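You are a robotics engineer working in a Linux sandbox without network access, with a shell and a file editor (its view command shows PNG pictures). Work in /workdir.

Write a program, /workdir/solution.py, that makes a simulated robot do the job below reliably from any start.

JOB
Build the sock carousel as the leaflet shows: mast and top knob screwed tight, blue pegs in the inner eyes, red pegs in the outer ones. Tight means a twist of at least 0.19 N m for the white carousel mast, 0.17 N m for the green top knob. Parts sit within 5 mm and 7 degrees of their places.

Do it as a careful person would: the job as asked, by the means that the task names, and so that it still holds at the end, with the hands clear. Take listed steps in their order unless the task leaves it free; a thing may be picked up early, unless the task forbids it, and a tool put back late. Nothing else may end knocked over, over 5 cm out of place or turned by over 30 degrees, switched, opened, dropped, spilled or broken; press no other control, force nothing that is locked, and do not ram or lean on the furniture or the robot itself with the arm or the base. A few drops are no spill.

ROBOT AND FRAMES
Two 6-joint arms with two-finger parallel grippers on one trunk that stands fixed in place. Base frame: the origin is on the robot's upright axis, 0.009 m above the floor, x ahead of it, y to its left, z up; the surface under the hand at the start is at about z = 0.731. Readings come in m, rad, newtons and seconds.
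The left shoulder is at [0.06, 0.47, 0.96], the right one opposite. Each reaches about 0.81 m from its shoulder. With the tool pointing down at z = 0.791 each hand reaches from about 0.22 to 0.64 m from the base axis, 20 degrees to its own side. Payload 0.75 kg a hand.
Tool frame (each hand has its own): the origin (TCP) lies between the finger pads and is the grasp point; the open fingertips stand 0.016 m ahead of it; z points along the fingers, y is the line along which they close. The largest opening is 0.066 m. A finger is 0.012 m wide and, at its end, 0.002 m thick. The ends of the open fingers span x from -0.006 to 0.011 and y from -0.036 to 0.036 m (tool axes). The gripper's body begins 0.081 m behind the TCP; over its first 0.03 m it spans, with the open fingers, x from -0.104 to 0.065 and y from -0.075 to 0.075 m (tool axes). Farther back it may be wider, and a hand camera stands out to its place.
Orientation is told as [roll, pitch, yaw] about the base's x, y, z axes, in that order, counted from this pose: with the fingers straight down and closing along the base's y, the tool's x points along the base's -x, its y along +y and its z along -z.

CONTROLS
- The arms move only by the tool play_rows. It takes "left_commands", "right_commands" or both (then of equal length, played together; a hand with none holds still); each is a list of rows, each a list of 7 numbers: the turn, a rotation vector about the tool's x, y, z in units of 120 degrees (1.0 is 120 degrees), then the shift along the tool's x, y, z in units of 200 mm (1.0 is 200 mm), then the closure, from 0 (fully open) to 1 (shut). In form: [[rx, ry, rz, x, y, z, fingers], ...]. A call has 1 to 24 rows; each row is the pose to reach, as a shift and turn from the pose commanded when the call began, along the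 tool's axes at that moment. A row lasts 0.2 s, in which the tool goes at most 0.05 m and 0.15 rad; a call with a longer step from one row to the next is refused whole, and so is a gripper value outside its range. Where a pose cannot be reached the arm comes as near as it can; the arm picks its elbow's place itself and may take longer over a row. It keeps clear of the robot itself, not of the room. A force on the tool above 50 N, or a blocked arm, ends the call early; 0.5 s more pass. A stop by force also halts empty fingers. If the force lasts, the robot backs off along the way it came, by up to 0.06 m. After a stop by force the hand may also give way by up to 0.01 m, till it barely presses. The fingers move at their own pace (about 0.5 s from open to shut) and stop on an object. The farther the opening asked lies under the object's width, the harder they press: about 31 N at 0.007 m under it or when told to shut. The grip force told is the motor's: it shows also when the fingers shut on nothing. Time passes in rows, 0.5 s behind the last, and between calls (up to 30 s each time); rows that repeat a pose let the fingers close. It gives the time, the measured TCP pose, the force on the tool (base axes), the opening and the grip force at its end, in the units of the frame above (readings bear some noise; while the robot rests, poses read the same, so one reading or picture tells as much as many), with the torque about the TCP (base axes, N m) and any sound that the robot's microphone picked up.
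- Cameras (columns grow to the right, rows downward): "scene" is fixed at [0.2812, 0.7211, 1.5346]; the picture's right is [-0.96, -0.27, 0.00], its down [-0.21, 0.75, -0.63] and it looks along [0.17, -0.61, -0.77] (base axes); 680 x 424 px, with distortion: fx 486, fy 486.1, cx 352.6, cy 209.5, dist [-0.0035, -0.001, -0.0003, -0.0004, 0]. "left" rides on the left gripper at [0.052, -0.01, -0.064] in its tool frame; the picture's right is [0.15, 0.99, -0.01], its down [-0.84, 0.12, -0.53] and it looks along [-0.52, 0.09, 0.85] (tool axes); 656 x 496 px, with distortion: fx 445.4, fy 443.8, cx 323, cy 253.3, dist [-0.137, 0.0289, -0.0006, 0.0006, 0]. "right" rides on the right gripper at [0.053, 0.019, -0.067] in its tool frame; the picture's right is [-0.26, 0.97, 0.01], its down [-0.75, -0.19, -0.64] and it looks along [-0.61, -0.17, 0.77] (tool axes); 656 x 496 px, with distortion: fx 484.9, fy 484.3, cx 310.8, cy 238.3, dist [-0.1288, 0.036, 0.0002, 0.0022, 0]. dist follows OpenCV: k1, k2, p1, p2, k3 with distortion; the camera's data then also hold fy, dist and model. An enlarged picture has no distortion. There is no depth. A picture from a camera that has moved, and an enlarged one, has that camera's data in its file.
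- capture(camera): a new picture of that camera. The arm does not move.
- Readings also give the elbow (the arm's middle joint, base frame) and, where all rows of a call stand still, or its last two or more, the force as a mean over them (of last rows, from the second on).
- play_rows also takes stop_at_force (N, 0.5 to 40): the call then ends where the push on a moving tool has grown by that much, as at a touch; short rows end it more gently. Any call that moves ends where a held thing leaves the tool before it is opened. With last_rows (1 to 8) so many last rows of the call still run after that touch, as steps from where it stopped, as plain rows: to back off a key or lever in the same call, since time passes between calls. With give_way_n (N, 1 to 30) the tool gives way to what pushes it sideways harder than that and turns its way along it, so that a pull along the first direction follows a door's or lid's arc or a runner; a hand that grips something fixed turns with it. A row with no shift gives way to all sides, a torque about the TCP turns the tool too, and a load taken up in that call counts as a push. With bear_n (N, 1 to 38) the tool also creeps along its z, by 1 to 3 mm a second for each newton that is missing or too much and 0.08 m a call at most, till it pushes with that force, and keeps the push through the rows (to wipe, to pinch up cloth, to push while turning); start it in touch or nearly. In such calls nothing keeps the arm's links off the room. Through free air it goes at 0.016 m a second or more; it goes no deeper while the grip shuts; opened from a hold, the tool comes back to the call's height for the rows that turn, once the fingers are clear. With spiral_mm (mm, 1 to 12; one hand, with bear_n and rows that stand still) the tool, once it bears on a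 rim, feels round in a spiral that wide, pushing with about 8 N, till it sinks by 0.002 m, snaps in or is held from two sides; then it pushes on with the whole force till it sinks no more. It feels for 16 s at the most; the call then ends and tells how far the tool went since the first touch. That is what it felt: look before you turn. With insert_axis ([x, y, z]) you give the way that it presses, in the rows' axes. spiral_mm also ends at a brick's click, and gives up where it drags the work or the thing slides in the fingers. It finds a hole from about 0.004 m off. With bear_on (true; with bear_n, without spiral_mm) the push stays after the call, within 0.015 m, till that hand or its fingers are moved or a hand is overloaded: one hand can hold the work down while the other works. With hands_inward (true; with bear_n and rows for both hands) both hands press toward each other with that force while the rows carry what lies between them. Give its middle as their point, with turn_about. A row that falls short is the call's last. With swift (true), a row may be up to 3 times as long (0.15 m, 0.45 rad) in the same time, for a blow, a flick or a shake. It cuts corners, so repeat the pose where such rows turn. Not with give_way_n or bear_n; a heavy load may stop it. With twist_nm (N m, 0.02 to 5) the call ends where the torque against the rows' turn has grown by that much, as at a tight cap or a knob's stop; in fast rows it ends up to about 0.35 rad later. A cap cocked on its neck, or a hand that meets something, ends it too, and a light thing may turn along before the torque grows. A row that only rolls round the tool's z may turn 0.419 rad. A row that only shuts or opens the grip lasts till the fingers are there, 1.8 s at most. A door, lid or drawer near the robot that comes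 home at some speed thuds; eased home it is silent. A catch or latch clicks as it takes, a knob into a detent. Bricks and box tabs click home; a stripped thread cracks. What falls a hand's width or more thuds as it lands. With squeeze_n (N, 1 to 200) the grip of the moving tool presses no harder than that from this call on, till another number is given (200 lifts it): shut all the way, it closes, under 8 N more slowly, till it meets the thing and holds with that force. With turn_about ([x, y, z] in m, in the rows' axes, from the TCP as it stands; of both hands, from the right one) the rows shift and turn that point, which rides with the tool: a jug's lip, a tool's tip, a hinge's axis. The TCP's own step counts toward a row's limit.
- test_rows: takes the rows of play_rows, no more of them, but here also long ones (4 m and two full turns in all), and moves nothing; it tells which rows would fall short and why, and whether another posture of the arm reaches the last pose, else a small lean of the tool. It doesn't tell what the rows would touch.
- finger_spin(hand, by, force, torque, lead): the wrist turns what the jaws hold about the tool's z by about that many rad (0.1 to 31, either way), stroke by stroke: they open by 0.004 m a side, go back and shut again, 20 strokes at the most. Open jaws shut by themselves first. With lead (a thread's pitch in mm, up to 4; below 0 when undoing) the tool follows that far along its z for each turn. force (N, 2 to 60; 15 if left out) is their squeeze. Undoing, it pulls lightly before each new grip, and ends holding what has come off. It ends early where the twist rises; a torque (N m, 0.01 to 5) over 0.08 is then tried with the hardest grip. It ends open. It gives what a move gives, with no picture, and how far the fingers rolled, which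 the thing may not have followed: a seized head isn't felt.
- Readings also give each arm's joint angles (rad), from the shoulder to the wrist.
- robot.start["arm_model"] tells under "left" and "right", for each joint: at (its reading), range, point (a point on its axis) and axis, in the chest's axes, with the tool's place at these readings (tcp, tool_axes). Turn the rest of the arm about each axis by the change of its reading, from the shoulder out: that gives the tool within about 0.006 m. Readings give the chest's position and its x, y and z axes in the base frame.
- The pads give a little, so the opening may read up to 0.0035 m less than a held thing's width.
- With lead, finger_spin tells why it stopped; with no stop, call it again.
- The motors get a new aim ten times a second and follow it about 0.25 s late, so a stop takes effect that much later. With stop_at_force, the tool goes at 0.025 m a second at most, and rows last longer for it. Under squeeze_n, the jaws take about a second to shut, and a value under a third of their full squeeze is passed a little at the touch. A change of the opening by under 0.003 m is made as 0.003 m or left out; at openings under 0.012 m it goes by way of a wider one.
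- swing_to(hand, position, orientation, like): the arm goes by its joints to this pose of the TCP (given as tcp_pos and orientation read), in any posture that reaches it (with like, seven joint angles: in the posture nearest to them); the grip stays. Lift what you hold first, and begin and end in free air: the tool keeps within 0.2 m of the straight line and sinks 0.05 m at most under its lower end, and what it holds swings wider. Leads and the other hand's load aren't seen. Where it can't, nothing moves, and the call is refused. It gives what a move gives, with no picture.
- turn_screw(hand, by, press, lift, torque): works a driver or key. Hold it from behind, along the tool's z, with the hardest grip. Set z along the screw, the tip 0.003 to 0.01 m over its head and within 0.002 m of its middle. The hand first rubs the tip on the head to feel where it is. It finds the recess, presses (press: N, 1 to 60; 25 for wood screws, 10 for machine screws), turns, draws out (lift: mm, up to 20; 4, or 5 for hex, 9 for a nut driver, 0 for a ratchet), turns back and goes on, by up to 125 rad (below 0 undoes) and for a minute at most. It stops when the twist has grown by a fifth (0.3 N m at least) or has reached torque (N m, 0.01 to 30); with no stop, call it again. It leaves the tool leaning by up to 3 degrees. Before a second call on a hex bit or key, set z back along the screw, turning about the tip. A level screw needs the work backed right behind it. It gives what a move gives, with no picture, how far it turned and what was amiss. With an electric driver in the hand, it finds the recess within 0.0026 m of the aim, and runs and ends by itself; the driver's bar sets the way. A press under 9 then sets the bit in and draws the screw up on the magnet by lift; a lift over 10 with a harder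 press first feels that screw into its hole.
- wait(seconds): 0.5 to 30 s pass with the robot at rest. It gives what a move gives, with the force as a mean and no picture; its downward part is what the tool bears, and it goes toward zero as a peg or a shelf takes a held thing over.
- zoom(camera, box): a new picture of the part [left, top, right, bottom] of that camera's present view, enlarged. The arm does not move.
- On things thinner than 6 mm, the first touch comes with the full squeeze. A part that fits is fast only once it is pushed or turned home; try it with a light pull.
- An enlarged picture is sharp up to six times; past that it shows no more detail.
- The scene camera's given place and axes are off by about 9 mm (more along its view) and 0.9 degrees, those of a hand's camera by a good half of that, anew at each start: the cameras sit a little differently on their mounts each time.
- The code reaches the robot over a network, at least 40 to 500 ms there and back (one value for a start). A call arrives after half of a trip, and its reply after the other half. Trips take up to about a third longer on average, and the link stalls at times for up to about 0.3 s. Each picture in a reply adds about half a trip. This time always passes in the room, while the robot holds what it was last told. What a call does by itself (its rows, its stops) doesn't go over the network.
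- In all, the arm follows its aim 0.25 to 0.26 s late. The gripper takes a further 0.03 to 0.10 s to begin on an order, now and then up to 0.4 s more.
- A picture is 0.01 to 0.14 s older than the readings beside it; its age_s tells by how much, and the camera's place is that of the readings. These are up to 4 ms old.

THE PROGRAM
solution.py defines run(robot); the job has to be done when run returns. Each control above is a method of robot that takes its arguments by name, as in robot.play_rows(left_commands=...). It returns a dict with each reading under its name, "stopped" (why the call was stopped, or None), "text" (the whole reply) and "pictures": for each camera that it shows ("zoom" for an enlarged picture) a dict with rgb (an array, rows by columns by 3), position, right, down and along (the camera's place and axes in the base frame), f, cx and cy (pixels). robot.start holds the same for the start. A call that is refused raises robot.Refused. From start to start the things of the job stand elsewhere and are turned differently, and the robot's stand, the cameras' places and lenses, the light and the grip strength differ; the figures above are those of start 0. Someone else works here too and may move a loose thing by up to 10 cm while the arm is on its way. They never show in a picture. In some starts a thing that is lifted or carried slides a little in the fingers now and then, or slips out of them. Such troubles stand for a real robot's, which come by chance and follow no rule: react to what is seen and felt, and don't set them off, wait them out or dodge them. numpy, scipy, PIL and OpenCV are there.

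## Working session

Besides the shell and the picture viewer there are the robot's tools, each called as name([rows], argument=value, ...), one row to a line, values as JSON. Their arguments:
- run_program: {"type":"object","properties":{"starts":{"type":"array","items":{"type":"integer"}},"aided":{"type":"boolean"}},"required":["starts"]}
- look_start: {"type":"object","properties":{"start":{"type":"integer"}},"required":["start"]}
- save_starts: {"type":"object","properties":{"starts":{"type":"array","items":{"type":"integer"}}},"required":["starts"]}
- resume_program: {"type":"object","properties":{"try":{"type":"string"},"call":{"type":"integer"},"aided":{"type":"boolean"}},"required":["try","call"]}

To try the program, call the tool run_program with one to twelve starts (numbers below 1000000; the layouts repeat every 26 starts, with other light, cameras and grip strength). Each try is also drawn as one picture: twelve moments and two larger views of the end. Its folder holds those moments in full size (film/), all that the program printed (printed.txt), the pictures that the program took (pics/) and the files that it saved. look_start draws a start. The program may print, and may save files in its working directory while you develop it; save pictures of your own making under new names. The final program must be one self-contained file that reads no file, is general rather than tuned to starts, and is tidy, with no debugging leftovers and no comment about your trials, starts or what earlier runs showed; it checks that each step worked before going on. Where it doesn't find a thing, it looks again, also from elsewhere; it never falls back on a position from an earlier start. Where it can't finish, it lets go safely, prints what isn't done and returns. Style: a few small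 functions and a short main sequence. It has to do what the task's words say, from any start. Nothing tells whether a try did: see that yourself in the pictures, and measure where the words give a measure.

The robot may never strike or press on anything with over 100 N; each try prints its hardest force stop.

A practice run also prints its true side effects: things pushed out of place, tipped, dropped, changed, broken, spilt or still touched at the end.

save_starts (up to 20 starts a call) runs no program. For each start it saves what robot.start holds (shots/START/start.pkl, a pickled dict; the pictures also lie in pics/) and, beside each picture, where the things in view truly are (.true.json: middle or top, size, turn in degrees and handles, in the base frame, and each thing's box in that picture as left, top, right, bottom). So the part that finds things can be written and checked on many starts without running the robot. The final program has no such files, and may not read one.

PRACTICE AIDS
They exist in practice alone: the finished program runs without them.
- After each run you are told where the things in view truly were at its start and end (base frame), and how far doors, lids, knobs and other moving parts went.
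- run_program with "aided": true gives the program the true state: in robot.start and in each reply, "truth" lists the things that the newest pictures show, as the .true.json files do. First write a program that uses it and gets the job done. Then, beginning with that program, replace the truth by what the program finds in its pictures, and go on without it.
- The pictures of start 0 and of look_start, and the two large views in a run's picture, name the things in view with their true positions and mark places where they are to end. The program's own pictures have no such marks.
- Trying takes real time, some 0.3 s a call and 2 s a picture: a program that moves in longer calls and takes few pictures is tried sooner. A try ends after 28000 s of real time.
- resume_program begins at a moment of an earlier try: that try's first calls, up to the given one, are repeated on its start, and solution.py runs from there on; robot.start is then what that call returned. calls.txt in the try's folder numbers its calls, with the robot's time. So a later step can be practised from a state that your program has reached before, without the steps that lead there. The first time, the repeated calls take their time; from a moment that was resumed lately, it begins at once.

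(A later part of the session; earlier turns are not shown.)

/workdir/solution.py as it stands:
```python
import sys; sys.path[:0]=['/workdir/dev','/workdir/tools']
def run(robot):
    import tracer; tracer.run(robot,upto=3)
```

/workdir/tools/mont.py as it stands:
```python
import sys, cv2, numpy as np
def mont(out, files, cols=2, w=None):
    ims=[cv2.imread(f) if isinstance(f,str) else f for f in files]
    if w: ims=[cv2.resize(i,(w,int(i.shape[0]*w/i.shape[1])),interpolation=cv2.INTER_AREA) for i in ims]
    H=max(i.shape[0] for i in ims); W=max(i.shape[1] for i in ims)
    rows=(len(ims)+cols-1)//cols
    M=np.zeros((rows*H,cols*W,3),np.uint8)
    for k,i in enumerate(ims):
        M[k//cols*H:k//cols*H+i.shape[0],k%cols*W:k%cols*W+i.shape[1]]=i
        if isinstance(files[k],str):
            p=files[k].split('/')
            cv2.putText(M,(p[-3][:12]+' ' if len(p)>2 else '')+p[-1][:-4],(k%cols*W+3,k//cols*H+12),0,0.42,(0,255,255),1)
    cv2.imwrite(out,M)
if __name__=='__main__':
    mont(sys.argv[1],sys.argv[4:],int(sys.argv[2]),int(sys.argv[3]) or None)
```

```bash
cd /workdir && cat src/70_act.py src/90_main.py; cat dev/tracer.py; cat tools/dev.sh
```

```text
# ---------------------------------------------------------------- handling the parts

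def approach(bench, move):
    """Brings the open fingers round the body, which is measured anew on the way."""
    hand, body, planned = move.hand, move.body, move.body.pose
    hand.opening = min(move.width + PLAY, OPEN)
    go_to(bench, hand, move.pose @ shift(-STAND_OFF * Z))
    for back in (25 * MM, 0):
        (locate_carousel if body in bench.built else locate)(bench, body, hand.capture())
        goal = spun_like(body.pose, planned, keyed=body.shape in (HUB, ARM)) @ inv(planned) @ move.pose
        if not back:
            hand.settle(goal @ shift(-22 * MM * Z), 1.2 * MM)
        hand.slide(goal @ shift(-back * Z))
    hand.settle(goal, point=PAD)
    if norm(apply(hand.tool, PAD) - apply(goal, PAD)) > 3 * MM:
        raise Failed("something is in the fingers' way")


def shut_on(hand, width, squeeze=200):
    hand.grip(0, squeeze_n=squeeze)
    if not -6 * MM < hand.gap - width < 3 * MM:
        raise Failed("the fingers did not close on the part")


def let_go(hand):
    """Opens the fingers a little and draws them back."""
    hand.press(0)
    hand.grip(hand.gap + PLAY)
    hand.load = None
    hand.slide(hand.tool @ shift(-STAND_OFF * 0.7 * Z))


def check_load(bench, hand):
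    """Measures how the part lies in the fingers; returns the picture."""
    if hand.gap < hand.taken.width - 7 * MM:
        raise Failed("the part slipped out of the fingers")
    picture = hand.capture()
    locate(bench, hand.load, picture)
    hand.hold = inv(picture.tool) @ hand.load.pose
    return picture


def pick_up(bench, move):
    hand = move.hand
    approach(bench, move)
    hold = inv(hand.tool) @ move.body.pose
    shut_on(hand, move.width)
    bench.loose.remove(move.body)
    hand.load, hand.hold, hand.taken = move.body, hold, move._replace(pose=hand.tool)
    hand.slide(shift(LIFT * Z) @ hand.tool)
    check_load(bench, hand)


def lower(hand, goal):
    """Goes down to the goal in short steps for as long as nothing stops it; returns the height left."""
    left = hand.tool[2, 3] - goal[2, 3]
    while left > 0.8 * MM:
        hand.slide(shift(max(left - 11 * MM, -1.5 * MM) * Z) @ goal, 6 * MM)
        before, left = left, hand.tool[2, 3] - goal[2, 3]
        if before - left < 0.8 * MM:
            break
    return left


def line_up(bench, move, step, nudge):
    """Holds the part just over its seat; returns the tool's pose with the part in it."""
    hand, seat, part = move.hand, move.body, move.hand.load
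    wanted, depth = inv(seat.base.pose) @ move.pose @ hand.hold, step.depth * part.scale
    for _ in range(5):
        base = locate_carousel(bench, seat.base, check_load(bench, hand))
        seated = spun_like(base.pose @ wanted, move.pose @ hand.hold, keyed=part.shape is ARM)
        goal, tip = seated @ inv(hand.hold), hand.hold[:3, 3]
        above = shift((depth + 4 * MM) * Z) @ goal
        miss = apply(above, tip) - apply(hand.tool, tip)
        if norm(miss) < 2.5 * MM:
            hand.settle(shift(nudge) @ above, 0.6 * MM, tip)
            return shift(nudge) @ goal
        if norm(miss[:2]) > 6 * MM:
            hand.slide(shift(max(-miss[2], 0) * Z) @ above)
        hand.slide(above)
        hand.settle(above, 1.2 * MM, tip)
    raise Failed("the part would not line up with its seat")


def put_on(bench, hand, step):
    move = cheapest(plan_put(bench, hand, step, seat, hand.hold, hand.taken.width) for seat in free_seats(bench, step))
    if move.cost == np.inf:
        raise Failed("no seat is within reach")
    part, depth = hand.load, step.depth * hand.load.scale
    go_to(bench, hand, shift((depth + HOVER) * Z) @ move.pose)
    for nudge in np.array([0 * X, 0 * X, X, -X, Y, -Y]) * 1.8 * MM:
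        goal = line_up(bench, move, step, apply(turn(Z, heading(move.pose[:3, 1]) + np.pi / 2), nudge))
        if lower(hand, goal) < max(3 * MM, 0.4 * depth):
            break
        hand.slide(shift((depth + 8 * MM) * Z) @ goal)
    else:
        raise Failed("the part would not go in")
    part.pose = goal @ hand.hold
    bench.loose.append(part)
    let_go(hand)
    picture = hand.capture()
    locate_carousel(bench, move.body.base, picture)
    locate(bench, part, picture)
    if not note_seated(bench, step):
        raise Failed("the part did not stay in its seat")


def note_seated(bench, step):
    """Counts a part that sits in one of the step's seats as built in; returns whether there is one."""
    for part, seat in itertools.product(of_kind(bench.loose, step), free_seats(bench, step)):
        if sits_in(part, seat.base.place(seat.pose), step.thread):
            part.pose = spun_like(seat.base.place(seat.pose @ shift(step.thread * Z)), part.pose, keyed=part.shape is ARM)
            bench.loose.remove(part)
            bench.built.append(part)
            return True
    return False


def put_back(bench, hand):
    part = hand.load
    go_to(bench, hand, shift(LIFT * Z) @ hand.taken.pose)
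    hand.settle(shift(LIFT * Z) @ hand.taken.pose)
    lower(hand, hand.taken.pose)
    part.pose = hand.tool @ hand.hold
    bench.loose.append(part)
    let_go(hand)


def spin_carousel(bench, angle):
    move = plan_spin(bench, angle)
    hand = move.hand
    approach(bench, move)
    hand.grip(move.width + 3 * MM)
    spins = arc(bench, angle, 4 + int(abs(angle) / 0.07))
    arrived = hand.follow(inverse(hand.side, spins @ hand.tool))
    displace(bench.built, spins[-1])
    let_go(hand)
    locate_carousel(bench, move.body, hand.capture())
    if not arrived:
        raise Failed("the carousel would not turn")


def bring_foot_in_reach(bench):
    stand, gain = best_stand(bench)
    if gain < 0.6:
        return
    move = plan_drag(bench, (stand - bench.foot.point()) * [1, 1, 0])
    if move.cost == np.inf:
        return
    hand = move.hand
    approach(bench, move)
    shut_on(hand, move.width)
    begin, way = hand.tool, (stand - bench.foot.point()) * [1, 1, 0]
    for goal in inverse(hand.side, shift(np.outer(np.r_[eased(3 + int(norm(way) / 0.015)), 1, 1], way)) @ begin):
        hand.follow(np.linspace(hand.goal, goal, 4)[1:])
        most = np.array([0.2, 0.03, 0.03, 0.08, 0.1, 0.05])
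        hand.trim = np.clip(hand.trim + 0.6 * (goal - hand.joints), -most, most)
    displace(bench.built, shift((hand.tool - begin)[:3, 3] * [1, 1, 0]))
    let_go(hand)
    locate_carousel(bench, bench.foot, hand.capture())


# ---------------------------------------------------------------- screwing

SCREW_GRIPS = {MAST: (133, 34 * MM), KNOB: (12, 29 * MM)}
PITCH, STROKE, TIGHT = 1.25 * MM, 5.4, 0.4
ROLL = np.eye(6)[5]


def screw_pose(hand, part, roll):
    centre = part.point(z=SCREW_GRIPS[part.shape][0]) + PAD * Z
    return shift(centre) @ turn(Z, heading(centre - SHOULDER[hand.side])) @ frame(DOWN) @ turn(Z, roll)


def regrip(bench, hand, part, roll, squeeze):
    """Rolls the open hand back, centres it on the part and grips again."""
    width = SCREW_GRIPS[part.shape][1] * part.scale
    hand.press(0)
    hand.grip(width + PLAY)
    hand.follow([hand.goal + ROLL * share * (roll - hand.goal[5]) for share in np.linspace(0, 1, 4)])
    hand.anchor()
    hand.settle(screw_pose(hand, locate_carousel(bench, part, hand.capture()), roll), 0.7 * MM, PAD * Z)
    hand.press(0)
    shut_on(hand, width, squeeze)


def run_down(hand):
    """One light stroke; returns whether the part still ran freely."""
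    hand.press(9)
    return hand.follow(hand.goal + np.outer(np.linspace(0, STROKE, 41)[1:], ROLL), twist_nm=0.12)


def pull_tight(hand):
    """Bears down, so that the foot does not turn along, and twists in small steps; returns whether it got tight."""
    hand.press(20)
    for q in hand.goal + np.outer(np.arange(1, 25) * 0.035, ROLL):
        hand.follow([q] * 3)
        if hand.read("ft_torque")[2] > TIGHT:
            return True
    return False


def screw_tight(bench, step):
    bring_foot_in_reach(bench)
    part, hand = of_kind(bench.built, step)[0], bench.nearest_hand(bench.foot.point())
    home = next(base for base in bench.built if base.shape is step.base)
    approach(bench, Move(0, hand, part, screw_pose(hand, part, -STROKE / 2), SCREW_GRIPS[part.shape][1] * part.scale))
    for _ in range(12):
        regrip(bench, hand, part, -STROKE / 2, 16)
        ran_freely = run_down(hand)
        left = (part.pose - home.place(step.seats[0]))[2, 3]
        displace([part], shift(-min(left, PITCH * (hand.joints[5] + STROKE / 2) / (2 * np.pi)) * Z))
        if not ran_freely:
            break
    regrip(bench, hand, part, -0.5, 200)
    is_tight = pull_tight(hand)
    let_go(hand)
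    hand.slide(shift(30 * MM * Z) @ hand.tool)
    if not is_tight or not sits_in(locate_carousel(bench, part, hand.capture()), home.place(step.seats[0])):
        raise Failed("the part did not screw down tight")
    part.pose = home.place(step.seats[0])
    bench.tight.add(step.name)


# ---------------------------------------------------------------- the job

def is_done(bench, step):
    return len(of_kind(bench.built, step)) == COUNT[step.shape] and (not step.thread or step.name in bench.tight)


def fetch(bench, step):
    """Picks up a part for this step; returns the hand that holds it."""
    if step.shape is MAST:
        bring_foot_in_reach(bench)
    for part in of_kind(bench.loose, step):
        if part.share < (0.45 if part.upright else 1):
            inspect(bench, part)
    angle, move = plan_with_spin(bench, step)
    if move.cost == np.inf:
        raise Failed("no such part lies where it can be taken")
    if angle:
        spin_carousel(bench, angle)
    pick_up(bench, move)
    return move.hand


def advance(bench, step):
    """Does the next piece of the step."""
    if not free_seats(bench, step):
        screw_tight(bench, step)
    elif not note_seated(bench, step):
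        put_on(bench, next((hand for hand in bench.hands if hand.load), None) or fetch(bench, step), step)


def free_hands(bench, keep_load):
    for hand in bench.hands:
        if hand.load and hand.gap > hand.taken.width - 7 * MM:
            if not keep_load:
                put_back(bench, hand)
        elif hand.load or clearance(bench, hand, hand.joints, hand.gap).min() < 15 * MM:
            let_go(hand)


def persist(bench, action, *arguments):
    """Does it; after a setback it frees the hands, looks at everything again and tries anew."""
    for bench.setbacks in range(6):
        try:
            if bench.setbacks and bench.built:
                free_hands(bench, keep_load=bench.setbacks % 2 == 1)
                take_stock(bench)
            return action(bench, *arguments)
        except bench.errors as error:
            reason = error
            print(f"Setback: {reason}")
    raise Failed(reason)


def raise_hands(bench):
    for hand in bench.hands:
        hand.travel(np.linspace(hand.goal, hand.goal - [0, 0.25, 0, 0, 0, 0], 9))


def run(robot):
    bench = Bench(robot)
    try:
        raise_hands(bench)
        persist(bench, get_bearings)
        for step in STEPS:
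            while not is_done(bench, step):
                persist(bench, advance, step)
    except bench.errors as error:
        print(f"Giving up: {error}. Not done: {', '.join(step.name for step in STEPS if not is_done(bench, step))}.")
        with contextlib.suppress(*bench.errors):
            free_hands(bench, keep_load=False)
    for hand in bench.hands:
        with contextlib.suppress(*bench.errors):
            park(bench, hand)
"development wrapper: logs to log.txt, overlays to fits/, checkpoints to ck/ ; resume via RESUME file lookup by time"
import os,sys,time,pickle,glob,traceback
SRC=os.environ.get('SRC')
import lib; from lib import *
F=open('log.txt','w'); os.makedirs('fits',exist_ok=True); os.makedirs('ck',exist_ok=True)
class S: n=0; t=0; truth=[]; bench=None; depth=0; t0=time.time()
def log(*a): print('%4d %6.1f'%(S.n,S.t),' '*S.depth+' '.join(map(str,a)),file=F,flush=True)
class Proxy:
    def __init__(s,r): s._r=r; s.start=r.start; s.Refused=r.Refused
    def __getattr__(s,k):
        def f(**kw):
            S.n+=1
            try: r=getattr(s._r,k)(**kw)
            except s.Refused as e: log('REFUSED',k,str(e)[:300]); raise
            S.t=r.get('t',S.t)
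            if k=='capture': S.truth=[t for t in r.get('truth',[]) if 'centre' in t]
            else:
                ex=' '.join(l for l in r['text'].split('\n') if not l.startswith(('left_','right_','chest','t:')))
                if r['stopped'] or 'heard' in ex or len(ex)>60: log('NOTE',k,r['stopped'],ex[:300])
            return r
        return f
def mm(v): return '('+' '.join('%.1f'%x for x in np.ravel(v)*1000)+')'
def dg(v): return '<'+' '.join('%.1f'%x for x in np.ravel(v)/DEG)+'>'
def wrapf(name,pre=None,post=None):
    f=getattr(lib,name)
    def g(*a,**k):
        x=pre(*a,**k) if pre else ''
        if x is not None: log(name,x)
        S.depth+=1
        try: r=f(*a,**k)
        except Failed as e:
            if not hasattr(e,'seen'): e.seen=1; log('FAILED in',name,e)
            raise
        finally: S.depth-=1
        if post: log(name,'->',post(r,*a,**k))
        return r
    setattr(lib,name,g)
def terr(b):
    o=[true_body(t,b.scale) for t in S.truth if t['name'] in KINDS and KINDS[t['name']][:2]==(b.shape,b.colour)]
    if not o: return ''
    z=[v[2] for v in KINDS.values() if v[0] is b.shape][0]; x=(b.shape.low+b.shape.high)[0]/2/MM
    return 'err'+mm(min((b.point(x,0,z)-t.point(x,0,z) for t in o),key=norm))
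_fit=lib.fit
def fit2(bodies,pics,others=(),*a,**k):
    p0=bodies[0].pose.copy(); c0=bodies[0].core; m=_fit(bodies,pics,others,*a,**k); b=bodies[0]
    if len(pics)==1 and sname(b)!='?':
        log('fit',sname(b),'x%d'%len(bodies) if len(bodies)>1 else '','%.2f'%m.share,mm(b.core-c0),dg(rotvec(b.pose@inv(p0))),terr(b))
        p=pics[0]; im=getattr(p,'im',None)
        if im is None: im=p.im=p.rgb[...,::-1].copy()
        for x in bodies:
            ch,bo=outline(x,p,[*bodies,*others,*p.covers])
            for u in p.project(x.to_world(x.shape.edges[ch[::2],0])): cv2.circle(im,tuple(np.round(u*16).astype(int).tolist()),12,(255,0,255) if len(bodies)==1 else (255,255,0),-1,cv2.LINE_AA,4)
        cv2.imwrite('fits/%04d.jpg'%S.n,im)
    return m
lib.fit=fit2
def mv(m):
    if m.cost==np.inf: return 'none'
    return '%s cost %.1f at %s tilt %.0f q%s'%(m.hand.side,m.cost,mm(m.pose[:3,3]),angle_between(m.pose[:3,2],-Z)/DEG,inverse(m.hand.side,m.pose))
def hs(h): return 'F%s T%s gap %.1f'%(h.read('force'),h.read('ft_torque'),h.gap*1000)
def stock(b): return 'foot %s scale %.3f '%(mm(b.foot.point()),b.foot.scale)+' '.join('%s%s/%.0f/%.2f'%(sname(x),mm(x.core),angle_between(x.axis,Z)/DEG,x.share) for x in b.loose)
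wrapf('approach',lambda b,m:sname(m.body)+' '+mv(m),lambda r,b,m:hs(m.hand))
wrapf('shut_on',lambda *a:None,lambda r,h,w,*a:'w %.1f '%(w*1000)+hs(h))
wrapf('line_up',lambda b,m,st,n:mv(m)+' nudge'+mm(n),lambda r,b,m,st,n:'off'+mm((m.hand.tool@m.hand.hold-r@m.hand.hold)[:3,3]))
wrapf('lower',lambda *a:None,lambda r,h,g:'left %.1f off%s %s '%(r*1000,mm((h.tool@h.hold-g@h.hold)[:3,3]),dg(rotvec(h.tool@inv(g))))+hs(h))
wrapf('run_down',lambda *a:None,lambda r,h:'%s roll %.2f '%(r,h.joints[5])+hs(h))
wrapf('pull_tight',lambda *a:None,lambda r,h:'%s roll %.2f '%(r,h.joints[5])+hs(h))
wrapf('best_stand',lambda *a:None,lambda r,b:'%s -> %s gain %.2f'%(mm(b.foot.point()),mm(r[0]),r[1]))
wrapf('inspect',lambda b,p:sname(p)+mm(p.core),lambda r,b,p:mm(p.core)+str(p.axis)+terr(p))
for n in('get_bearings','take_stock'): wrapf(n,None,lambda r,b:stock(b))
for n in('put_back','free_hands','spin_carousel','screw_tight','put_on','hand_over'):
    if hasattr(lib,n): wrapf(n)
Bench.__getstate__=lambda s:{k:v for k,v in s.__dict__.items() if k!='errors'}
def ck(b,*a,**k):
    pickle.dump(b,open('ck/%.1f.pkl'%S.t,'wb')); return 'CKPT '+(a[-1].name if a and isinstance(a[-1],Step) else '')+' real %.0f'%(time.time()-S.t0)
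wrapf('advance',ck)
_survey=lib.survey
def survey2(b):
    P=_survey(b)
    if b.built: pickle.dump((b,P),open('survey%04d.pkl'%S.n,'wb'))
    return P
lib.survey=survey2
def run(robot,resume=None,upto=None):
    R=Proxy(robot); S.t=robot.start['t']
    if upto:
        _d=lib.is_done; lib.is_done=lambda b,st:_d(b,st) or [s.name for s in STEPS].index(st.name)>=upto
    try:
        if S.t>0:
            b=pickle.load(open(min(glob.glob('/workdir/%s/ck/*'%resume),key=lambda f:abs(float(f.split('/')[-1][:-4])-S.t)),'rb')); b.errors=(Failed,robot.Refused)
            for h in b.hands: h.robot=R
            lib.Bench=lambda r:b; lib.get_bearings=lambda b:None; lib.raise_hands=lambda b:None
        lib.run(R)
    except Exception: log(traceback.format_exc()); print(traceback.format_exc()[-600:])
    log('END real %.0f'%(time.time()-S.t0))
# tools/dev.sh "args of tracer.run"
cat > /workdir/solution.py <<EOF
import sys; sys.path[:0]=['/workdir/dev','/workdir/tools']
def run(robot):
    import tracer; tracer.run(robot,$1)
EOF
```

```bash
cd /workdir && cat src/45_find.py; cat dev/lib.py; grep -v "joints allow" runs/020_start0/log.txt | cut -c1-220 | head -70
```

```text
# ---------------------------------------------------------------- finding things on the table

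VOXEL = 3 * MM
CORNER, GRID = np.array([0.12, -0.72]), (210, 480)
CELLS = CORNER + VOXEL * np.moveaxis(np.indices(GRID), 0, -1)
RESTS = {FOOT: [Z], MAST: [Z, (1, 0, 0.03), (1, 0, 0.25), (1, 0, -0.2)], COLLAR: [Z, X, X + Z],
         HUB: [Z, -Z, X, (0.5, 0, 1), (0.5, 0, -1)], KNOB: [Z, -Z, (0.8, 0, -0.59), (0.5, 0, 1)],
         ARM: [Z, (-0.15, 0, 1), (0.2, 0, 1), -Z, (0, 1, 0.33), (0, -1, 0.33), (0.25, 0, -1), (-0.25, 0, -1)],
         PEG: [Z, -Z, (1, 0, 0.14), (1, 0, -0.25), (1, 0, 0.6)]}


def grid_to_picture(picture, height):
    cell = np.array([[0, VOXEL, CORNER[0]], [VOXEL, 0, CORNER[1]], [0, 0, height], [0, 0, 1]])
    return picture.lens @ (inv(picture.camera) @ cell)[:3]


def top_view(picture, image, height):
    """The image as it falls on the level grid at that height."""
    return cv2.warpPerspective(image.astype(np.float32, copy=False), grid_to_picture(picture, height), GRID[::-1],
                               flags=cv2.INTER_LINEAR | cv2.WARP_INVERSE_MAP)


def look_up(grid, cells):
    return grid.ravel()[np.ravel_multi_index(np.moveaxis(cells, -1, 0), grid.shape, mode="clip")]


def cells_of(places):
    return np.rint(places / VOXEL).astype(int)


def colour_votes(pictures, colour, heights, table):
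    """For each voxel, the share of the pictures that show the colour there, with the table behind it."""
    masks = []
    for p in pictures:
        alike = p.likeness(colour, p.rgb)
        votes = alike * cv2.warpPerspective(np.float32(table), grid_to_picture(p, heights[0]), p.size)
        masks.append(np.float32(np.dstack([votes, votes + 1 - alike]) * p.unhidden()[..., None]))
    sums = (sum(top_view(p, mask, height) for p, mask in zip(pictures, masks)) for height in heights)
    return np.dstack([total[..., 0] / np.maximum(total[..., 1], 3) for total in sums])


def resting_poses(model):
    """The ways in which a part may lie, with its core at the origin."""
    for up in unit(np.array(RESTS[model.shape], float)):
        tipped = turn(unit(np.cross(up, Z) + 1e-6 * X), angle_between(up, Z)) @ shift(-model.shape.core * model.scale)
        is_round = abs(up[2]) == 1 and model.shape not in (HUB, ARM)
        yield from turn(Z, np.arange(0, 1 if is_round else 360, 7.5) * DEG) @ tipped


def guesses(model, pictures, heights, table, known):
    """Yields, spot by spot, the poses in which the model fills the voxels of its colour, the best ones first."""
    votes, origin = colour_votes(pictures, model.colour, heights, table), np.r_[CORNER, heights[0]]

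    def clear(body):
        cells = np.argwhere(votes > 0.2)
        votes[tuple(cells[body.distance(origin + cells * VOXEL) < 4 * MM].T)] = 0.2

    def score(cells):
        return look_up(votes, cells).mean(-1) @ [1, -0.7]

    for body in known:
        clear(body)
    places = random.permutation(np.argwhere(ndimage.binary_dilation(votes > 0.6) & table[..., None]))[:20000]
    trials = []
    for pose in resting_poses(model):
        probes = cells_of(model.at(pose).to_world(np.array([model.shape.inside, model.shape.around])))
        lowest = model.at(pose).to_world(model.shape.edges[:, 0])[:, 2].min()
        odds = 0.05 * (pose[2, 2] > 0.95) - 0.15 * ramp(places[:, 2] * VOXEL + lowest, 9 * MM, 30 * MM)
        odds -= places[:, 2] * VOXEL + lowest < -3 * MM
        best = np.argsort(-score(places[:, None, None] + probes[:, :12]) - odds)[:250]
        values = score(places[best, None, None] + probes) + odds[best]
        trials += [(value, place, pose, probes) for value, place in zip(values, places[best]) if value > 0.15]
    trials.sort(key=lambda trial: -trial[0])
    for value, place, _, probes in trials:
        if score(place + probes) > value - 0.1:
            poses = [shift(origin + at * VOXEL) @ pose for other, at, pose, _ in trials
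                     if other > value - 0.25 and norm(at - place) < 5]
            yield poses
            clear(model.at(poses[0]))


def distinct(model, poses):
    """The model in the first few of these poses that are turned clearly apart."""
    axes, bodies = [0, 2] if model.shape is ARM else [2], []
    for pose in poses:
        if len(bodies) < 6 and all(norm((pose - body.pose)[:3, axes]) > 0.7 for body in bodies):
            bodies.append(model.at(pose))
    return bodies


def find(model, count, pictures, heights, table, known):
    """Up to so many things like the model."""
    found = []
    for poses in itertools.islice(guesses(model, pictures, heights, table, known), count + 5):
        bodies = distinct(model, poses)
        near = sorted((p for p in pictures if p.shows(bodies[0].core)), key=lambda p: norm(p.camera[:3, 3] - bodies[0].core))
        shares, counts = np.array([fit([body], near[:8], known + found, 5 * MM) for body in bodies]).T
        best = np.argmax(shares + 0.2 * counts / max(counts.max(), 100) + [0.03 * body.upright for body in bodies])
        bodies[best].share = shares[best]
        if shares[best] > 0.35 and not any(bodies[best].overlaps(body) for body in found):
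            found.append(bodies[best])
        if sum(body.share > 0.5 for body in found) == count:
            break
    return sorted(found, key=lambda body: -body.share)[:count]


def plan_view(pictures, height):
    """The logarithm of the table's colours as seen from straight above."""
    views = np.array([top_view(p, np.dstack([np.log(cv2.blur(p.rgb, (3, 3)) + 8.0), p.unhidden()]), height) for p in pictures])
    return np.ma.median(np.ma.array(views, mask=np.repeat(views[..., 3:] < 0.99, 4, -1)), 0).filled(0)[..., :3]


def find_table(view, foot):
    """For each cell, how far it lies within the top that the foot stands on."""
    warmth = cv2.blur(view[..., 0] - view[..., 2], (3, 3))
    around = abs(norm(CELLS - foot.point()[:2], axis=2) - 0.09 * foot.scale) < 5 * MM
    labels = ndimage.label(ndimage.binary_opening(warmth > 0.55 * np.median(warmth[around]), iterations=3))[0]
    top = ndimage.binary_fill_holes(labels == 1 + np.bincount(labels[around], minlength=2)[1:].argmax())
    top = ndimage.minimum_filter(ndimage.maximum_filter(top, 25), 25)
    return VOXEL * (ndimage.distance_transform_edt(top) - ndimage.distance_transform_edt(~top))


def find_tray(view, region, shape, foot):
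    """The tray whose rim lies best on the edges in that region."""
    edges = np.minimum(norm([ndimage.gaussian_gradient_magnitude(view[..., k], 1) for k in range(3)], axis=0), 0.1)
    turns, scores = turn(Z, np.arange(-45, 46) * DEG), []
    for rim in apply(turns, TRAY.rings[0] * foot.scale * 0.97):
        kernel = cv2.polylines(np.zeros((141, 141)), [np.int32(np.rint(rim[:, 1::-1] / VOXEL + 70))], True, 1)
        scores.append(cv2.filter2D(edges * region, -1, kernel / kernel.sum(), borderType=cv2.BORDER_CONSTANT))
    k, i, j = np.unravel_index(np.argmax(scores), np.shape(scores))
    return Body(shape, "brown", shift(np.r_[CELLS[i, j], foot.point()[2]]) @ turns[k], foot.scale)


def find_leaflet(spots):
    """The slanted sheet behind the work, as a slab through the spots of its print."""
    spots = spots[np.all((spots > [0.45, -0.5, 0.74]) & (spots < [0.95, 0.5, 1.05]), axis=1)]
    if len(spots) < 8:
        return []
    a, b, c = spots[np.random.default_rng(0).integers(len(spots), size=(3, 300))]
    normals = unit(np.cross(b - a, c - a) + 1e-9)
    on_plane = abs(normals @ spots.T - np.sum(normals * a, 1, keepdims=True)) < 3 * MM
    spots = spots[on_plane[on_plane.sum(1).argmax()]]
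    normal = np.linalg.svd(spots - spots.mean(0))[2][2]
    level = unit(np.cross(Z, normal))
    axes = np.c_[level, np.cross(normal, level), normal]
    middle = axes @ ((spots @ axes).min(0) + (spots @ axes).max(0)) / 2
    return [Body(LEAFLET, "white", frame(axes, middle))]


def white_balance(hand, pictures, leaflet):
    paper = leaflet.to_world(np.stack(np.meshgrid(*[np.linspace(-0.08, 0.08, 12)] * 2, [0]), -1)[:, :, 0])
    rgb = np.vstack([sample(p.rgb, p.project(paper))[p.shows(paper)] for p in pictures if p.hand is hand])
    rgb = rgb[(rgb.min(1) > 130) & (rgb.max(1) < 250)]
    if len(rgb) > 40:
        hand.colour_cast = np.clip(np.median(chroma(rgb), 0), -0.2, 0.2)


import glob,pickle,os,sys,time
for f in sorted(glob.glob('/workdir/src/*.py')): exec(compile(open(f).read(),f,'exec'))
np.set_printoptions(precision=2,suppress=True,linewidth=200)
Hand.__getstate__=lambda s:{k:({a:b for a,b in v.items() if a!='pictures'} if k=='reply' else v) for k,v in s.__dict__.items() if k!='robot'}
def draw(p,bodies,k=1):
    im=cv2.resize(p.rgb[...,::-1],None,fx=k,fy=k,interpolation=cv2.INTER_CUBIC)
    for b in list(bodies):
        ch,bo=outline(b,p,list(bodies)+p.covers)
        for u,f in zip(p.project(b.to_world(b.shape.edges[ch,0])),bo): cv2.circle(im,tuple(np.round(((u+.5)*k-.5)*16).astype(int).tolist()),14,(255,0,255) if f else (255,255,0),-1,cv2.LINE_AA,4)
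    return im
def start_key(robot): return '%08x'%(int(robot.start['pictures']['left']['f']*1000+robot.start['pictures']['right']['cx']*7919e1)%2**32)
def dev_hands(robot):
    "calibrated, parked hands + truth list (cached per start)"
    H=[Hand(robot,s) for s in('left','right')]; fn='/workdir/cache/%s.pkl'%start_key(robot)
    for h in H: h.travel(h.goal-.25*np.eye(6)[1]); h.travel(PARKED*MIRROR[h.side]); h.anchor()
    if not os.path.exists(fn):
        pics=[]; tr=list(robot.start.get('truth',[]))
        for h in H:
            for q in SURVEY:
                h.travel(q*MIRROR[h.side]); r=robot.capture(camera=h.side); pics.append(Picture(h,r['pictures'][h.side]))
                for t in r.get('truth',[]):
                    if 'centre' in t and not any(o['name']==t['name'] and norm(np.subtract(o['centre'],t['centre']))<.02 for o in tr if 'centre' in o): tr.append(t)
            h.travel(PARKED*MIRROR[h.side])
        spots=calibrate(H,pics); pickle.dump((H,pics,spots,tr),open(fn,'wb'))
    H0,pics,spots,tr=pickle.load(open(fn,'rb'))
    for h,g in zip(H,H0): h.offsets,h.mount=g.offsets,g.mount; h.travel(PARKED*MIRROR[h.side]); h.anchor()
    for p in pics: p.hand=H[p.hand.side=='right']; p.place()
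    return H,pics,spots,[t for t in tr if 'centre' in t]
KINDS={'weighted carousel foot':(FOOT,'green',23),'green square hub':(HUB,'green',14),'black thrust collar':(COLLAR,'black',4.5),'green top knob':(KNOB,'green',11.4),'red swivel peg':(PEG,'red',35.7),'blue swivel peg':(PEG,'blue',35.7),'white carousel mast':(MAST,'white',96.5),'white carousel arm':(ARM,'white',14)}
def true_scale(tr): return [t for t in tr if 'foot' in t['name']][0]['size'][0]/.15
def true_body(t,scale):
    S,c,z=KINDS[t['name']]; b=Body(S,c,frame(rot(t['yaw']*DEG*Z)),scale); b.pose=shift(t['centre']-b.point((S.low+S.high)[0]/2/MM,0,z))@b.pose; return b
def checkpoint(robot,name,state):
    r=robot.wait(seconds=.5); pickle.dump(state,open('/workdir/ckpt/%s.pkl'%ck_key(r),'wb')); print('CKPT',name,'t',r['t'])
def ck_key(r): return '%.1f_%d'%(r['t'],round(1000*np.sum(np.abs(r['left_joint angles'])+np.abs(r['right_joint angles']))))
def restore(robot):
    fs=glob.glob('/workdir/ckpt/%.1f_*.pkl'%robot.start['t']); k=int(ck_key(robot.start).split('_')[1])
    return pickle.load(open(min(fs,key=lambda f:abs(int(f[:-4].split('_')[-1])-k)),'rb'))
def _shape_reduce(s):
    n=[k for k in('FOOT','MAST','COLLAR','HUB','ARM','KNOB','PEG','PEG_TRAY','ARM_TRAY','LEAFLET','TRUNK') if globals()[k] is s]
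    return (_shape,(n[0],)) if n else (Shape,s.lofts)
def _shape(n): return globals()[n]
Shape.__reduce__=_shape_reduce
def say(h,tag=''):
    t=h.reply['text']; extra=[l for l in t.split('\n') if not l.startswith(('left','right','chest','t:'))]
    print(tag,'t',h.reply['t'],'p',h.tool[:3,3]*1000,'F',h.read('force'),'T',h.read('ft_torque'),'gap %.1f'%(h.gap*1000),h.read('grip_force'),h.reply['stopped'],' '.join(extra)[:400])
def tell(robot,h,*names):
    for t in robot.capture(camera=h.side)['truth']:
        if any(n in t['name'] for n in names): print('   truth',t['name'][-6:],t['centre'],t['yaw'],t['tilt'])
def snap(name,ps,bodies=()):
    sys.path.insert(0,'/workdir/tools'); from mont import mont
    mont(name+'.png',[draw(p,bodies) for p in ps],min(len(ps),3),420)

def load(s):
    H,P,spots,tr=pickle.load(open(f'/workdir/cache/s{s}','rb'))
    for p in P: p.place()
    return H,P,spots,[t for t in tr if 'centre' in t]

def closest(P,c): return sorted((p for p in P if p.shows(c)),key=lambda p:norm(p.camera[:3,3]-c))[:8]
def why(b,h,poses,gap,ign=()):
    "what limits a series of poses"
    q=inverse(h.side,poses); c,r=hand_balls(h,q,gap,False); o='jr %s'%joint_room(q)
    for x in b.bodies(h.load,*ign):
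        d=x.distance(c.reshape(-1,3)).reshape(c.shape[:-1])-r
        if d.min()<.002: o+=' %s:%.1f@%s'%(sname(x),d.min()*1000,tuple(map(int,np.unravel_index(d.argmin(),d.shape))))
    return o+' floor %.1f'%((c[...,2]-r-b.height).min()*1000)
def sname(x): return ([k for k in('FOOT','MAST','COLLAR','HUB','ARM','KNOB','PEG','PEG_TRAY','ARM_TRAY','LEAFLET','TRUNK') if globals()[k] is x.shape]+['?'])[0]
   2    4.2 get_bearings 
  79  141.0 get_bearings -> foot (468.5 88.4 731.2) scale 0.978 MAST(482.0 -253.5 798.7)/0/0.79 COLLAR(516.2 350.0 738.1)/1/0.85 HUB(511.6 411.9 747.0)/0/0.79 ARM(403.9 398.3 759.4)/1/0.94 ARM(448.9 410.4 759.2)/1/0.93 A
  79  141.0 advance CKPT white mast real 226
  79  141.0  best_stand -> (468.5 88.4 731.2) -> (315.0 48.0 731.2) gain 5.81
  79  141.0  approach FOOT left cost 0.1 at (469.4 87.4 775.9) tilt 10 q[-0.75  0.84  1.24 -0.01  0.9   0.04]
  85  185.5   fit FOOT  0.99 (0.5 -0.0 0.1) <0.0 0.0 -0.1> err(3.0 -6.7 -0.2)
  85  185.5   fit FOOT  0.99 (0.0 -0.0 0.0) <0.0 0.1 -0.0> err(3.0 -6.7 -0.2)
  87  187.6   fit FOOT  0.99 (-0.1 -0.0 -0.1) <0.0 0.0 -0.2> err(2.9 -6.7 -0.4)
  87  187.6   fit FOOT  0.99 (0.0 -0.0 0.0) <0.1 0.1 -0.0> err(2.9 -6.7 -0.3)
  90  191.4  approach -> F[-11.4  10.1   3. ] T[0.23 0.14 0.  ] gap 43.0
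  91  192.6  shut_on -> w 31.3 F[-11.8  11.5   2.7] T[-0.42  0.29 -0.05] gap 30.7
 110  216.8  fit FOOT  1.00 (2.1 -1.3 0.6) <0.0 0.0 0.1> err(2.4 -5.6 0.3)
 110  216.8  fit FOOT  1.00 (0.0 0.0 0.0) <0.0 0.1 0.0> err(2.4 -5.6 0.3)
 110  216.8  approach MAST right cost 0.2 at (481.2 -253.2 877.3) tilt 18 q[ 0.47  0.34  1.78  0.02  0.71 -0.07]
 115  228.4   fit MAST  0.99 (-1.3 -0.1 -0.4) <-0.3 1.3 0.0> err(-3.0 -6.1 -1.3)
 117  230.7   fit MAST  0.99 (1.1 0.8 -0.1) <0.2 -0.7 -0.2> err(-2.3 -5.4 -1.4)
 120  234.4  approach -> F[2.3 1.1 4.5] T[-0.13  0.35 -0.01] gap 44.9
 121  235.6  shut_on -> w 33.3 F[-2.  -1.1  2.3] T[ 0.2  -0.24 -0.04] gap 32.1
 123  238.1  fit MAST  0.95 (1.0 0.2 0.1) <0.6 -0.6 0.8> err(-1.4 -5.2 -1.8)
 123  238.1  put_on 
 126  248.2   line_up right cost 0.0 at (314.6 47.9 911.0) tilt 17 q[ 1.13  0.64  1.15 -0.04  1.06  0.11] nudge(0.0 0.0 0.0)
 127  248.2    fit MAST  0.80 (-1.3 -2.7 -0.3) <-2.0 0.8 -0.3> err(2.2 -3.7 -2.3)
 127  248.2    fit FOOT  0.00 (0.0 0.0 0.0) <0.0 -0.0 0.0> err(2.4 -5.6 0.3)
 127  248.2    fit FOOT  0.00 (0.0 0.0 0.0) <0.0 -0.0 0.0> err(2.4 -5.6 0.3)
 127  248.2    fit FOOT  0.00 (0.0 0.0 0.0) <0.0 -0.0 0.0> err(2.4 -5.6 0.3)
 127  248.2    fit FOOT  0.00 (0.0 0.0 0.0) <0.0 -0.0 0.0> err(2.4 -5.6 0.3)
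 127  248.2    fit FOOT  0.00 (0.0 0.0 0.0) <0.0 -0.0 0.0> err(2.4 -5.6 0.3)
 127  248.2    fit FOOT  0.00 (0.0 0.0 0.0) <0.0 -0.0 0.0> err(2.4 -5.6 0.3)
 127  248.2    FAILED in line_up the carousel is not where it was
 127  248.2 free_hands 
 127  248.2 take_stock 
 205  391.2 take_stock -> foot (314.9 48.8 732.0) scale 0.978 COLLAR(516.0 350.1 738.4)/0/0.85 HUB(512.9 412.5 747.3)/0/0.86 ARM(403.8 398.3 759.2)/1/0.96 ARM(364.5 382.5 757.7)/5/0.95 ARM(448.7 410.5 759.0)/1/0.93 ARM(3
 205  391.2 advance CKPT white mast real 583
 205  391.2  put_on 
 208  432.7   line_up right cost 0.1 at (314.6 48.2 911.6) tilt 19 q[ 1.07  0.63  1.17  0.14  1.04 -0.43] nudge(0.0 0.0 0.0)
 209  432.7    fit MAST  0.41 (-1.3 0.8 -0.3) <2.2 0.7 -0.0> err(1.7 -9.5 -1.4)
 209  432.7    fit MAST  0.58 (1.1 4.4 -0.6) <2.7 -0.7 -0.1> err(2.4 -6.5 -2.1)
 209  432.7    fit FOOT  0.00 (0.0 0.0 0.0) <-0.0 0.0 -0.0> err(1.9 -5.2 0.5)
 209  432.7    fit FOOT  0.00 (0.0 0.0 0.0) <-0.0 0.0 -0.0> err(1.9 -5.2 0.5)
 209  432.7    fit FOOT  0.00 (0.0 0.0 0.0) <-0.0 0.0 -0.0> err(1.9 -5.2 0.5)
 209  432.7    fit FOOT  0.00 (0.0 0.0 0.0) <-0.0 0.0 -0.0> err(1.9 -5.2 0.5)
 209  432.7    fit FOOT  0.00 (0.0 0.0 0.0) <-0.0 0.0 -0.0> err(1.9 -5.2 0.5)
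 209  432.7    fit FOOT  0.00 (0.0 0.0 0.0) <-0.0 0.0 -0.0> err(1.9 -5.2 0.5)
 209  432.7    FAILED in line_up the carousel is not where it was
 209  432.7 free_hands 
 209  432.7  put_back 
 224  456.8   lower -> left 3.1 off(2.8 0.2 3.1) <0.2 -0.4 0.0> F[3.3 1.2 9.3] T[-0.29  0.37  0.02] gap 31.9
 227  461.2 take_stock 
 305  599.9 take_stock -> foot (315.1 48.8 731.9) scale 0.978 MAST(487.0 -252.8 798.9)/0/0.78 COLLAR(516.0 350.2 738.3)/1/0.85 HUB(512.8 412.3 747.2)/0/0.86 ARM(403.6 398.2 760.0)/2/0.97 ARM(448.5 410.3 759.8)/1/0.95 ARM
 305  599.9 advance CKPT white mast real 843
 305  599.9  best_stand -> (315.1 48.8 731.9) -> (315.0 48.0 731.2) gain 0.00
 305  599.9  approach MAST right cost 0.4 at (487.8 -252.5 877.5) tilt 10 q[ 0.52  0.45  1.57 -0.15  1.01  0.86]
 309  639.9   fit MAST  0.96 (-1.3 1.3 -0.5) <0.6 1.0 0.1> err(-2.3 -4.3 -1.2)
 311  642.1   fit MAST  0.98 (1.1 -0.4 0.0) <-0.1 -0.6 -1.3> err(-1.5 -4.7 -1.2)
 315  646.7  approach -> F[ 3.7  1.5 -8. ] T[ 0.24 -0.23  0.02] gap 44.9
 316  647.9  shut_on -> w 33.3 F[ 0.8  0.  -1.4] T[ 0.18 -0.18  0.01] gap 31.9
 318  650.4  fit MAST  0.98 (0.1 -0.6 -0.2) <0.2 -0.4 0.4> err(-2.1 -5.1 -1.7)
 318  650.4  put_on 
 321  659.3   line_up right cost 0.5 at (314.3 49.9 911.9) tilt 10 q[ 1.08  0.78  0.86  0.11  1.37 -0.78] nudge(0.0 0.0 0.0)
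 321  659.3    FAILED in line_up the part slipped out of the fingers
 321  659.3 free_hands 
 324  663.5 take_stock 
 402  802.7 take_stock -> foot (315.0 49.1 731.7) scale 0.978 MAST(360.6 -36.9 757.3)/95/0.77 COLLAR(516.0 350.3 738.0)/1/0.85 HUB(512.8 412.5 747.0)/0/0.88 ARM(448.7 410.5 759.3)/1/0.96 ARM(364.6 382.6 758.2)/5/0.94 ARM
 402  802.7 advance CKPT white mast real 1055
 402  802.7  best_stand -> (315.0 49.1 731.7) -> (315.0 48.0 731.2) gain 0.00
 402  802.7  inspect MAST(360.6 -36.9 757.3)
 419  869.4  inspect -> (361.3 -37.4 756.8)[ 0.31 -0.95 -0.09]err(1.2 -5.3 -2.5)
 419  869.4  FAILED in advance no such part lies where it can be taken
 419  869.4 free_hands 
 419  869.4 take_stock 
```

```bash
cd /workdir && ls runs/020_start0/fits runs/020_start3/fits runs/020_start12/fits; grep "joints allow" runs/020_start0/log.txt | head -2 | cut -c1-500
```

```text
runs/020_start0/fits:
0085.jpg
0087.jpg
0110.jpg
0115.jpg
0117.jpg
0123.jpg
0127.jpg
0209.jpg
0309.jpg
0311.jpg
0318.jpg

runs/020_start12/fits:
0083.jpg
0085.jpg
0115.jpg
0136.jpg
0138.jpg
0145.jpg
0149.jpg
0232.jpg
0350.jpg
0352.jpg
0362.jpg
0366.jpg
0445.jpg
0559.jpg
0561.jpg
0566.jpg
0569.jpg
0655.jpg

runs/020_start3/fits:
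0083.jpg
0085.jpg
0105.jpg
0123.jpg
0125.jpg
0134.jpg
0138.jpg
0221.jpg
0340.jpg
0342.jpg
0351.jpg
0355.jpg
0446.jpg
0564.jpg
0566.jpg
0573.jpg
0577.jpg
0666.jpg
   1    2.1 NOTE play_rows None left joints allow a turn about the tool's z of: [2.967, -2.967]
   2    4.2 NOTE play_rows None right joints allow a turn about the tool's z of: [1.745, -4.189]
```

```bash
cd /workdir && python tools/mont.py view/a.png 3 520 runs/020_start0/fits/{0123,0127,0209}.jpg runs/020_start12/fits/{0145,0149}.jpg runs/020_start3/fits/0138.jpg; grep -v "joints allow" runs/020_start3/log.txt | grep -v "fit FOOT  0.00" | cut -c1-200 | head -60; grep "stops so far" runs/020_start3/log.txt | head -2 | cut -c1-400; sed -n 78,92p runs/020_start0/calls.txt | cut -c1-200
```

```text
   2    4.3 get_bearings 
  79  133.0 get_bearings -> foot (465.3 -16.5 732.3) scale 1.031 MAST(523.6 -385.4 744.9)/88/0.90 COLLAR(547.6 277.1 739.1)/1/0.95 HUB(507.5 378.4 749.3)/0/0.82 ARM(310.1 274.3 761.9)/0/0.91 ARM(455.3
  79  133.0 advance CKPT white mast real 209
  79  133.0  best_stand -> (465.3 -16.5 732.3) -> (369.0 69.0 732.3) gain 8.54
  79  133.0  approach FOOT right cost 0.2 at (465.0 -16.8 778.8) tilt 18 q[ 0.85  0.92  1.09 -0.03  0.82  0.08]
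  83  172.8   fit FOOT  1.00 (-1.0 -0.1 1.6) <0.0 0.0 -0.0> err(-2.7 0.4 2.6)
  83  172.8   fit FOOT  1.00 (-0.0 -0.1 0.0) <0.1 0.0 0.0> err(-2.7 0.3 2.6)
  85  174.7   fit FOOT  1.00 (-0.3 0.2 0.0) <0.0 0.0 0.3> err(-3.0 0.6 2.6)
  85  174.7   fit FOOT  1.00 (0.0 -0.1 -0.0) <0.1 0.0 0.0> err(-2.9 0.5 2.6)
  87  177.3  approach -> F[-12.6 -13.    3.9] T[-0.16  0.22 -0.04] gap 44.9
  88  178.4  shut_on -> w 33.0 F[-2.  -2.8  3.9] T[-0.18  0.25 -0.01] gap 32.4
 105  199.5  fit FOOT  1.00 (-0.2 -0.2 1.0) <0.0 -0.0 0.0> err(-3.1 0.2 3.7)
 105  199.5  fit FOOT  1.00 (0.0 -0.2 -0.0) <0.1 0.0 0.0> err(-3.1 0.0 3.6)
 105  199.5  inspect MAST(523.6 -385.4 744.9)
 120  225.6  inspect -> (523.5 -385.2 746.1)[-0.94 -0.33  0.04]err(-2.9 -1.3 -1.1)
 120  225.6  approach MAST right cost 1.9 at (447.1 -412.4 753.1) tilt 52 q[-0.09  0.6   2.43  2.46  0.83  0.43]
 123  233.8   fit MAST  0.92 (-0.3 -0.8 -0.5) <0.3 -0.5 -0.2> err(-3.2 -2.0 -1.9)
 125  235.8   fit MAST  0.83 (-0.4 0.4 -0.2) <-0.5 -0.3 -0.0> err(-3.6 -1.6 -2.2)
 131  242.0  approach -> F[-3.1  0.6 -8.1] T[-0.02 -0.01  0.  ] gap 47.2
 132  243.1  shut_on -> w 35.0 F[-3.  -0.9 -2.5] T[ 0.15 -0.22  0.16] gap 33.9
 134  245.6  fit MAST  0.66 (-0.4 -0.9 -0.5) <-0.2 0.2 -0.5> err(-3.7 -2.6 -0.6)
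 134  245.6  put_on 
 137  257.1   line_up right cost 0.1 at (362.8 69.8 922.8) tilt 37 q[ 1.13  0.6   1.28 -0.35  0.68  0.56] nudge(0.0 0.0 0.0)
 138  257.1    fit MAST  0.99 (1.4 0.8 -0.1) <0.5 -0.8 1.3> err(-2.9 -0.6 1.4)
 138  257.1    FAILED in line_up the carousel is not where it was
 138  257.1 free_hands 
 138  257.1 take_stock 
 217  410.6 take_stock -> foot (367.4 72.8 732.6) scale 1.031 COLLAR(547.1 277.2 740.1)/1/0.95 HUB(507.6 378.5 749.1)/1/0.78 ARM(310.2 274.4 762.4)/0/0.92 ARM(397.9 328.8 762.7)/2/0.92 ARM(455.4 316.0
 217  410.6 advance CKPT white mast real 597
 217  410.6  put_on 
 220  451.1   line_up right cost 0.2 at (365.9 68.2 920.7) tilt 36 q[ 1.02  0.6   1.29  0.2   0.65 -0.33] nudge(0.0 0.0 0.0)
 221  451.1    fit MAST  0.58 (-1.0 3.0 0.1) <3.3 -0.0 -0.3> err(-6.4 -4.6 1.5)
 221  451.1    FAILED in line_up the carousel is not where it was
 221  451.1 free_hands 
 221  451.1  put_back 
 236  477.7   lower -> left 0.0 off(-2.0 2.7 0.1) <0.2 0.0 0.5> F[-9.4  0.4 14.4] T[-0.08  0.21  0.07] gap 33.5
 239  481.5 take_stock 
 319  615.8 take_stock -> foot (367.2 72.9 732.3) scale 1.031 MAST(521.3 -383.4 745.3)/88/0.87 COLLAR(546.9 277.1 740.6)/1/0.93 HUB(507.9 378.4 749.3)/1/0.86 ARM(455.0 315.9 762.1)/5/0.94 ARM(397.7 32
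 319  615.8 advance CKPT white mast real 857
 319  615.8  best_stand -> (367.2 72.9 732.3) -> (369.0 69.0 732.3) gain 0.01
 319  615.8  inspect MAST(521.3 -383.4 745.3)
 336  681.4  inspect -> (522.0 -383.3 745.6)[-0.94 -0.33  0.04]err(-2.4 -1.6 -1.5)
 336  681.4  approach MAST right cost 2.3 at (445.7 -411.0 752.8) tilt 52 q[-0.09  0.6   2.43  2.46  0.82  0.42]
 340  693.0   fit MAST  0.96 (-0.8 -0.4 -0.2) <0.1 -0.3 -0.2> err(-3.2 -1.9 -1.9)
 342  695.1   fit MAST  0.79 (0.1 0.0 0.1) <-0.4 -0.4 -0.1> err(-3.2 -1.9 -1.9)
 348  701.5  approach -> F[-3.1 -0.9 -6.6] T[-0.11  0.2   0.09] gap 47.6
 349  702.5  shut_on -> w 35.0 F[-2.3 -0.7  0. ] T[-0.12  0.26  0.06] gap 33.5
 351  705.0  fit MAST  0.76 (0.1 0.1 -0.3) <-0.5 0.0 0.0> err(-3.6 -1.6 -1.9)
 351  705.0  put_on 
 354  716.4   line_up right cost 0.3 at (363.0 71.8 921.1) tilt 37 q[ 1.23  0.79  0.95 -0.61  1.12  1.21] nudge(0.0 0.0 0.0)
 355  716.4    fit MAST  0.77 (0.6 -0.0 0.1) <0.0 -0.2 0.3> err(-2.4 -1.0 1.6)
 355  716.4    FAILED in line_up the carousel is not where it was
 355  716.4 free_hands 
 355  716.4 take_stock 
 442  891.8 take_stock -> foot (367.3 73.0 732.7) scale 1.031 COLLAR(546.9 277.2 739.8)/1/0.91 HUB(507.3 378.6 749.4)/1/0.85 ARM(310.2 274.3 762.2)/0/0.93 ARM(397.7 328.7 762.2)/1/0.92 ARM(455.2 316.0
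 442  891.8 advance CKPT white mast real 1213
 442  891.8  put_on 
 445  932.9   line_up right cost 0.5 at (367.2 68.4 921.4) tilt 37 q[ 0.95  0.64  1.21  0.46  0.78 -0.8 ] nudge(0.0 0.0 0.0)
 446  932.9    fit MAST  0.35 (-0.6 0.8 -1.6) <1.2 0.5 -0.5> err(-4.2 -9.3 2.2)
 446  932.9    fit MAST  0.53 (-3.3 1.8 -1.1) <2.5 1.9 0.1> err(-6.5 -8.9 1.1)
  93  184.8  NOTE play_rows stopped in row 3 (right hand): the arm was blocked; the commanded pose is now the measured one right joints allow a turn about the tool's z of: [2.793, -3.142] stops so far: 1 stopped in row 3 (right hand): the arm was blocked; the commanded pose is now the measured one
  94  186.5  NOTE play_rows None right joints allow a turn about the tool's z of: [2.793, -3.142] stops so far: 1
78 141.0 s swing_to
79 141.2 s capture
80 176.9 s play_rows
81 178.4 s play_rows
82 179.4 s swing_to
83 184.6 s play_rows
84 185.5 s swing_to
85 185.8 s capture
86 187.6 s play_rows
87 187.9 s capture
88 189.1 s play_rows
89 190.1 s play_rows
90 191.4 s play_rows
91 192.6 s play_rows
92 193.9 s play_rows
```

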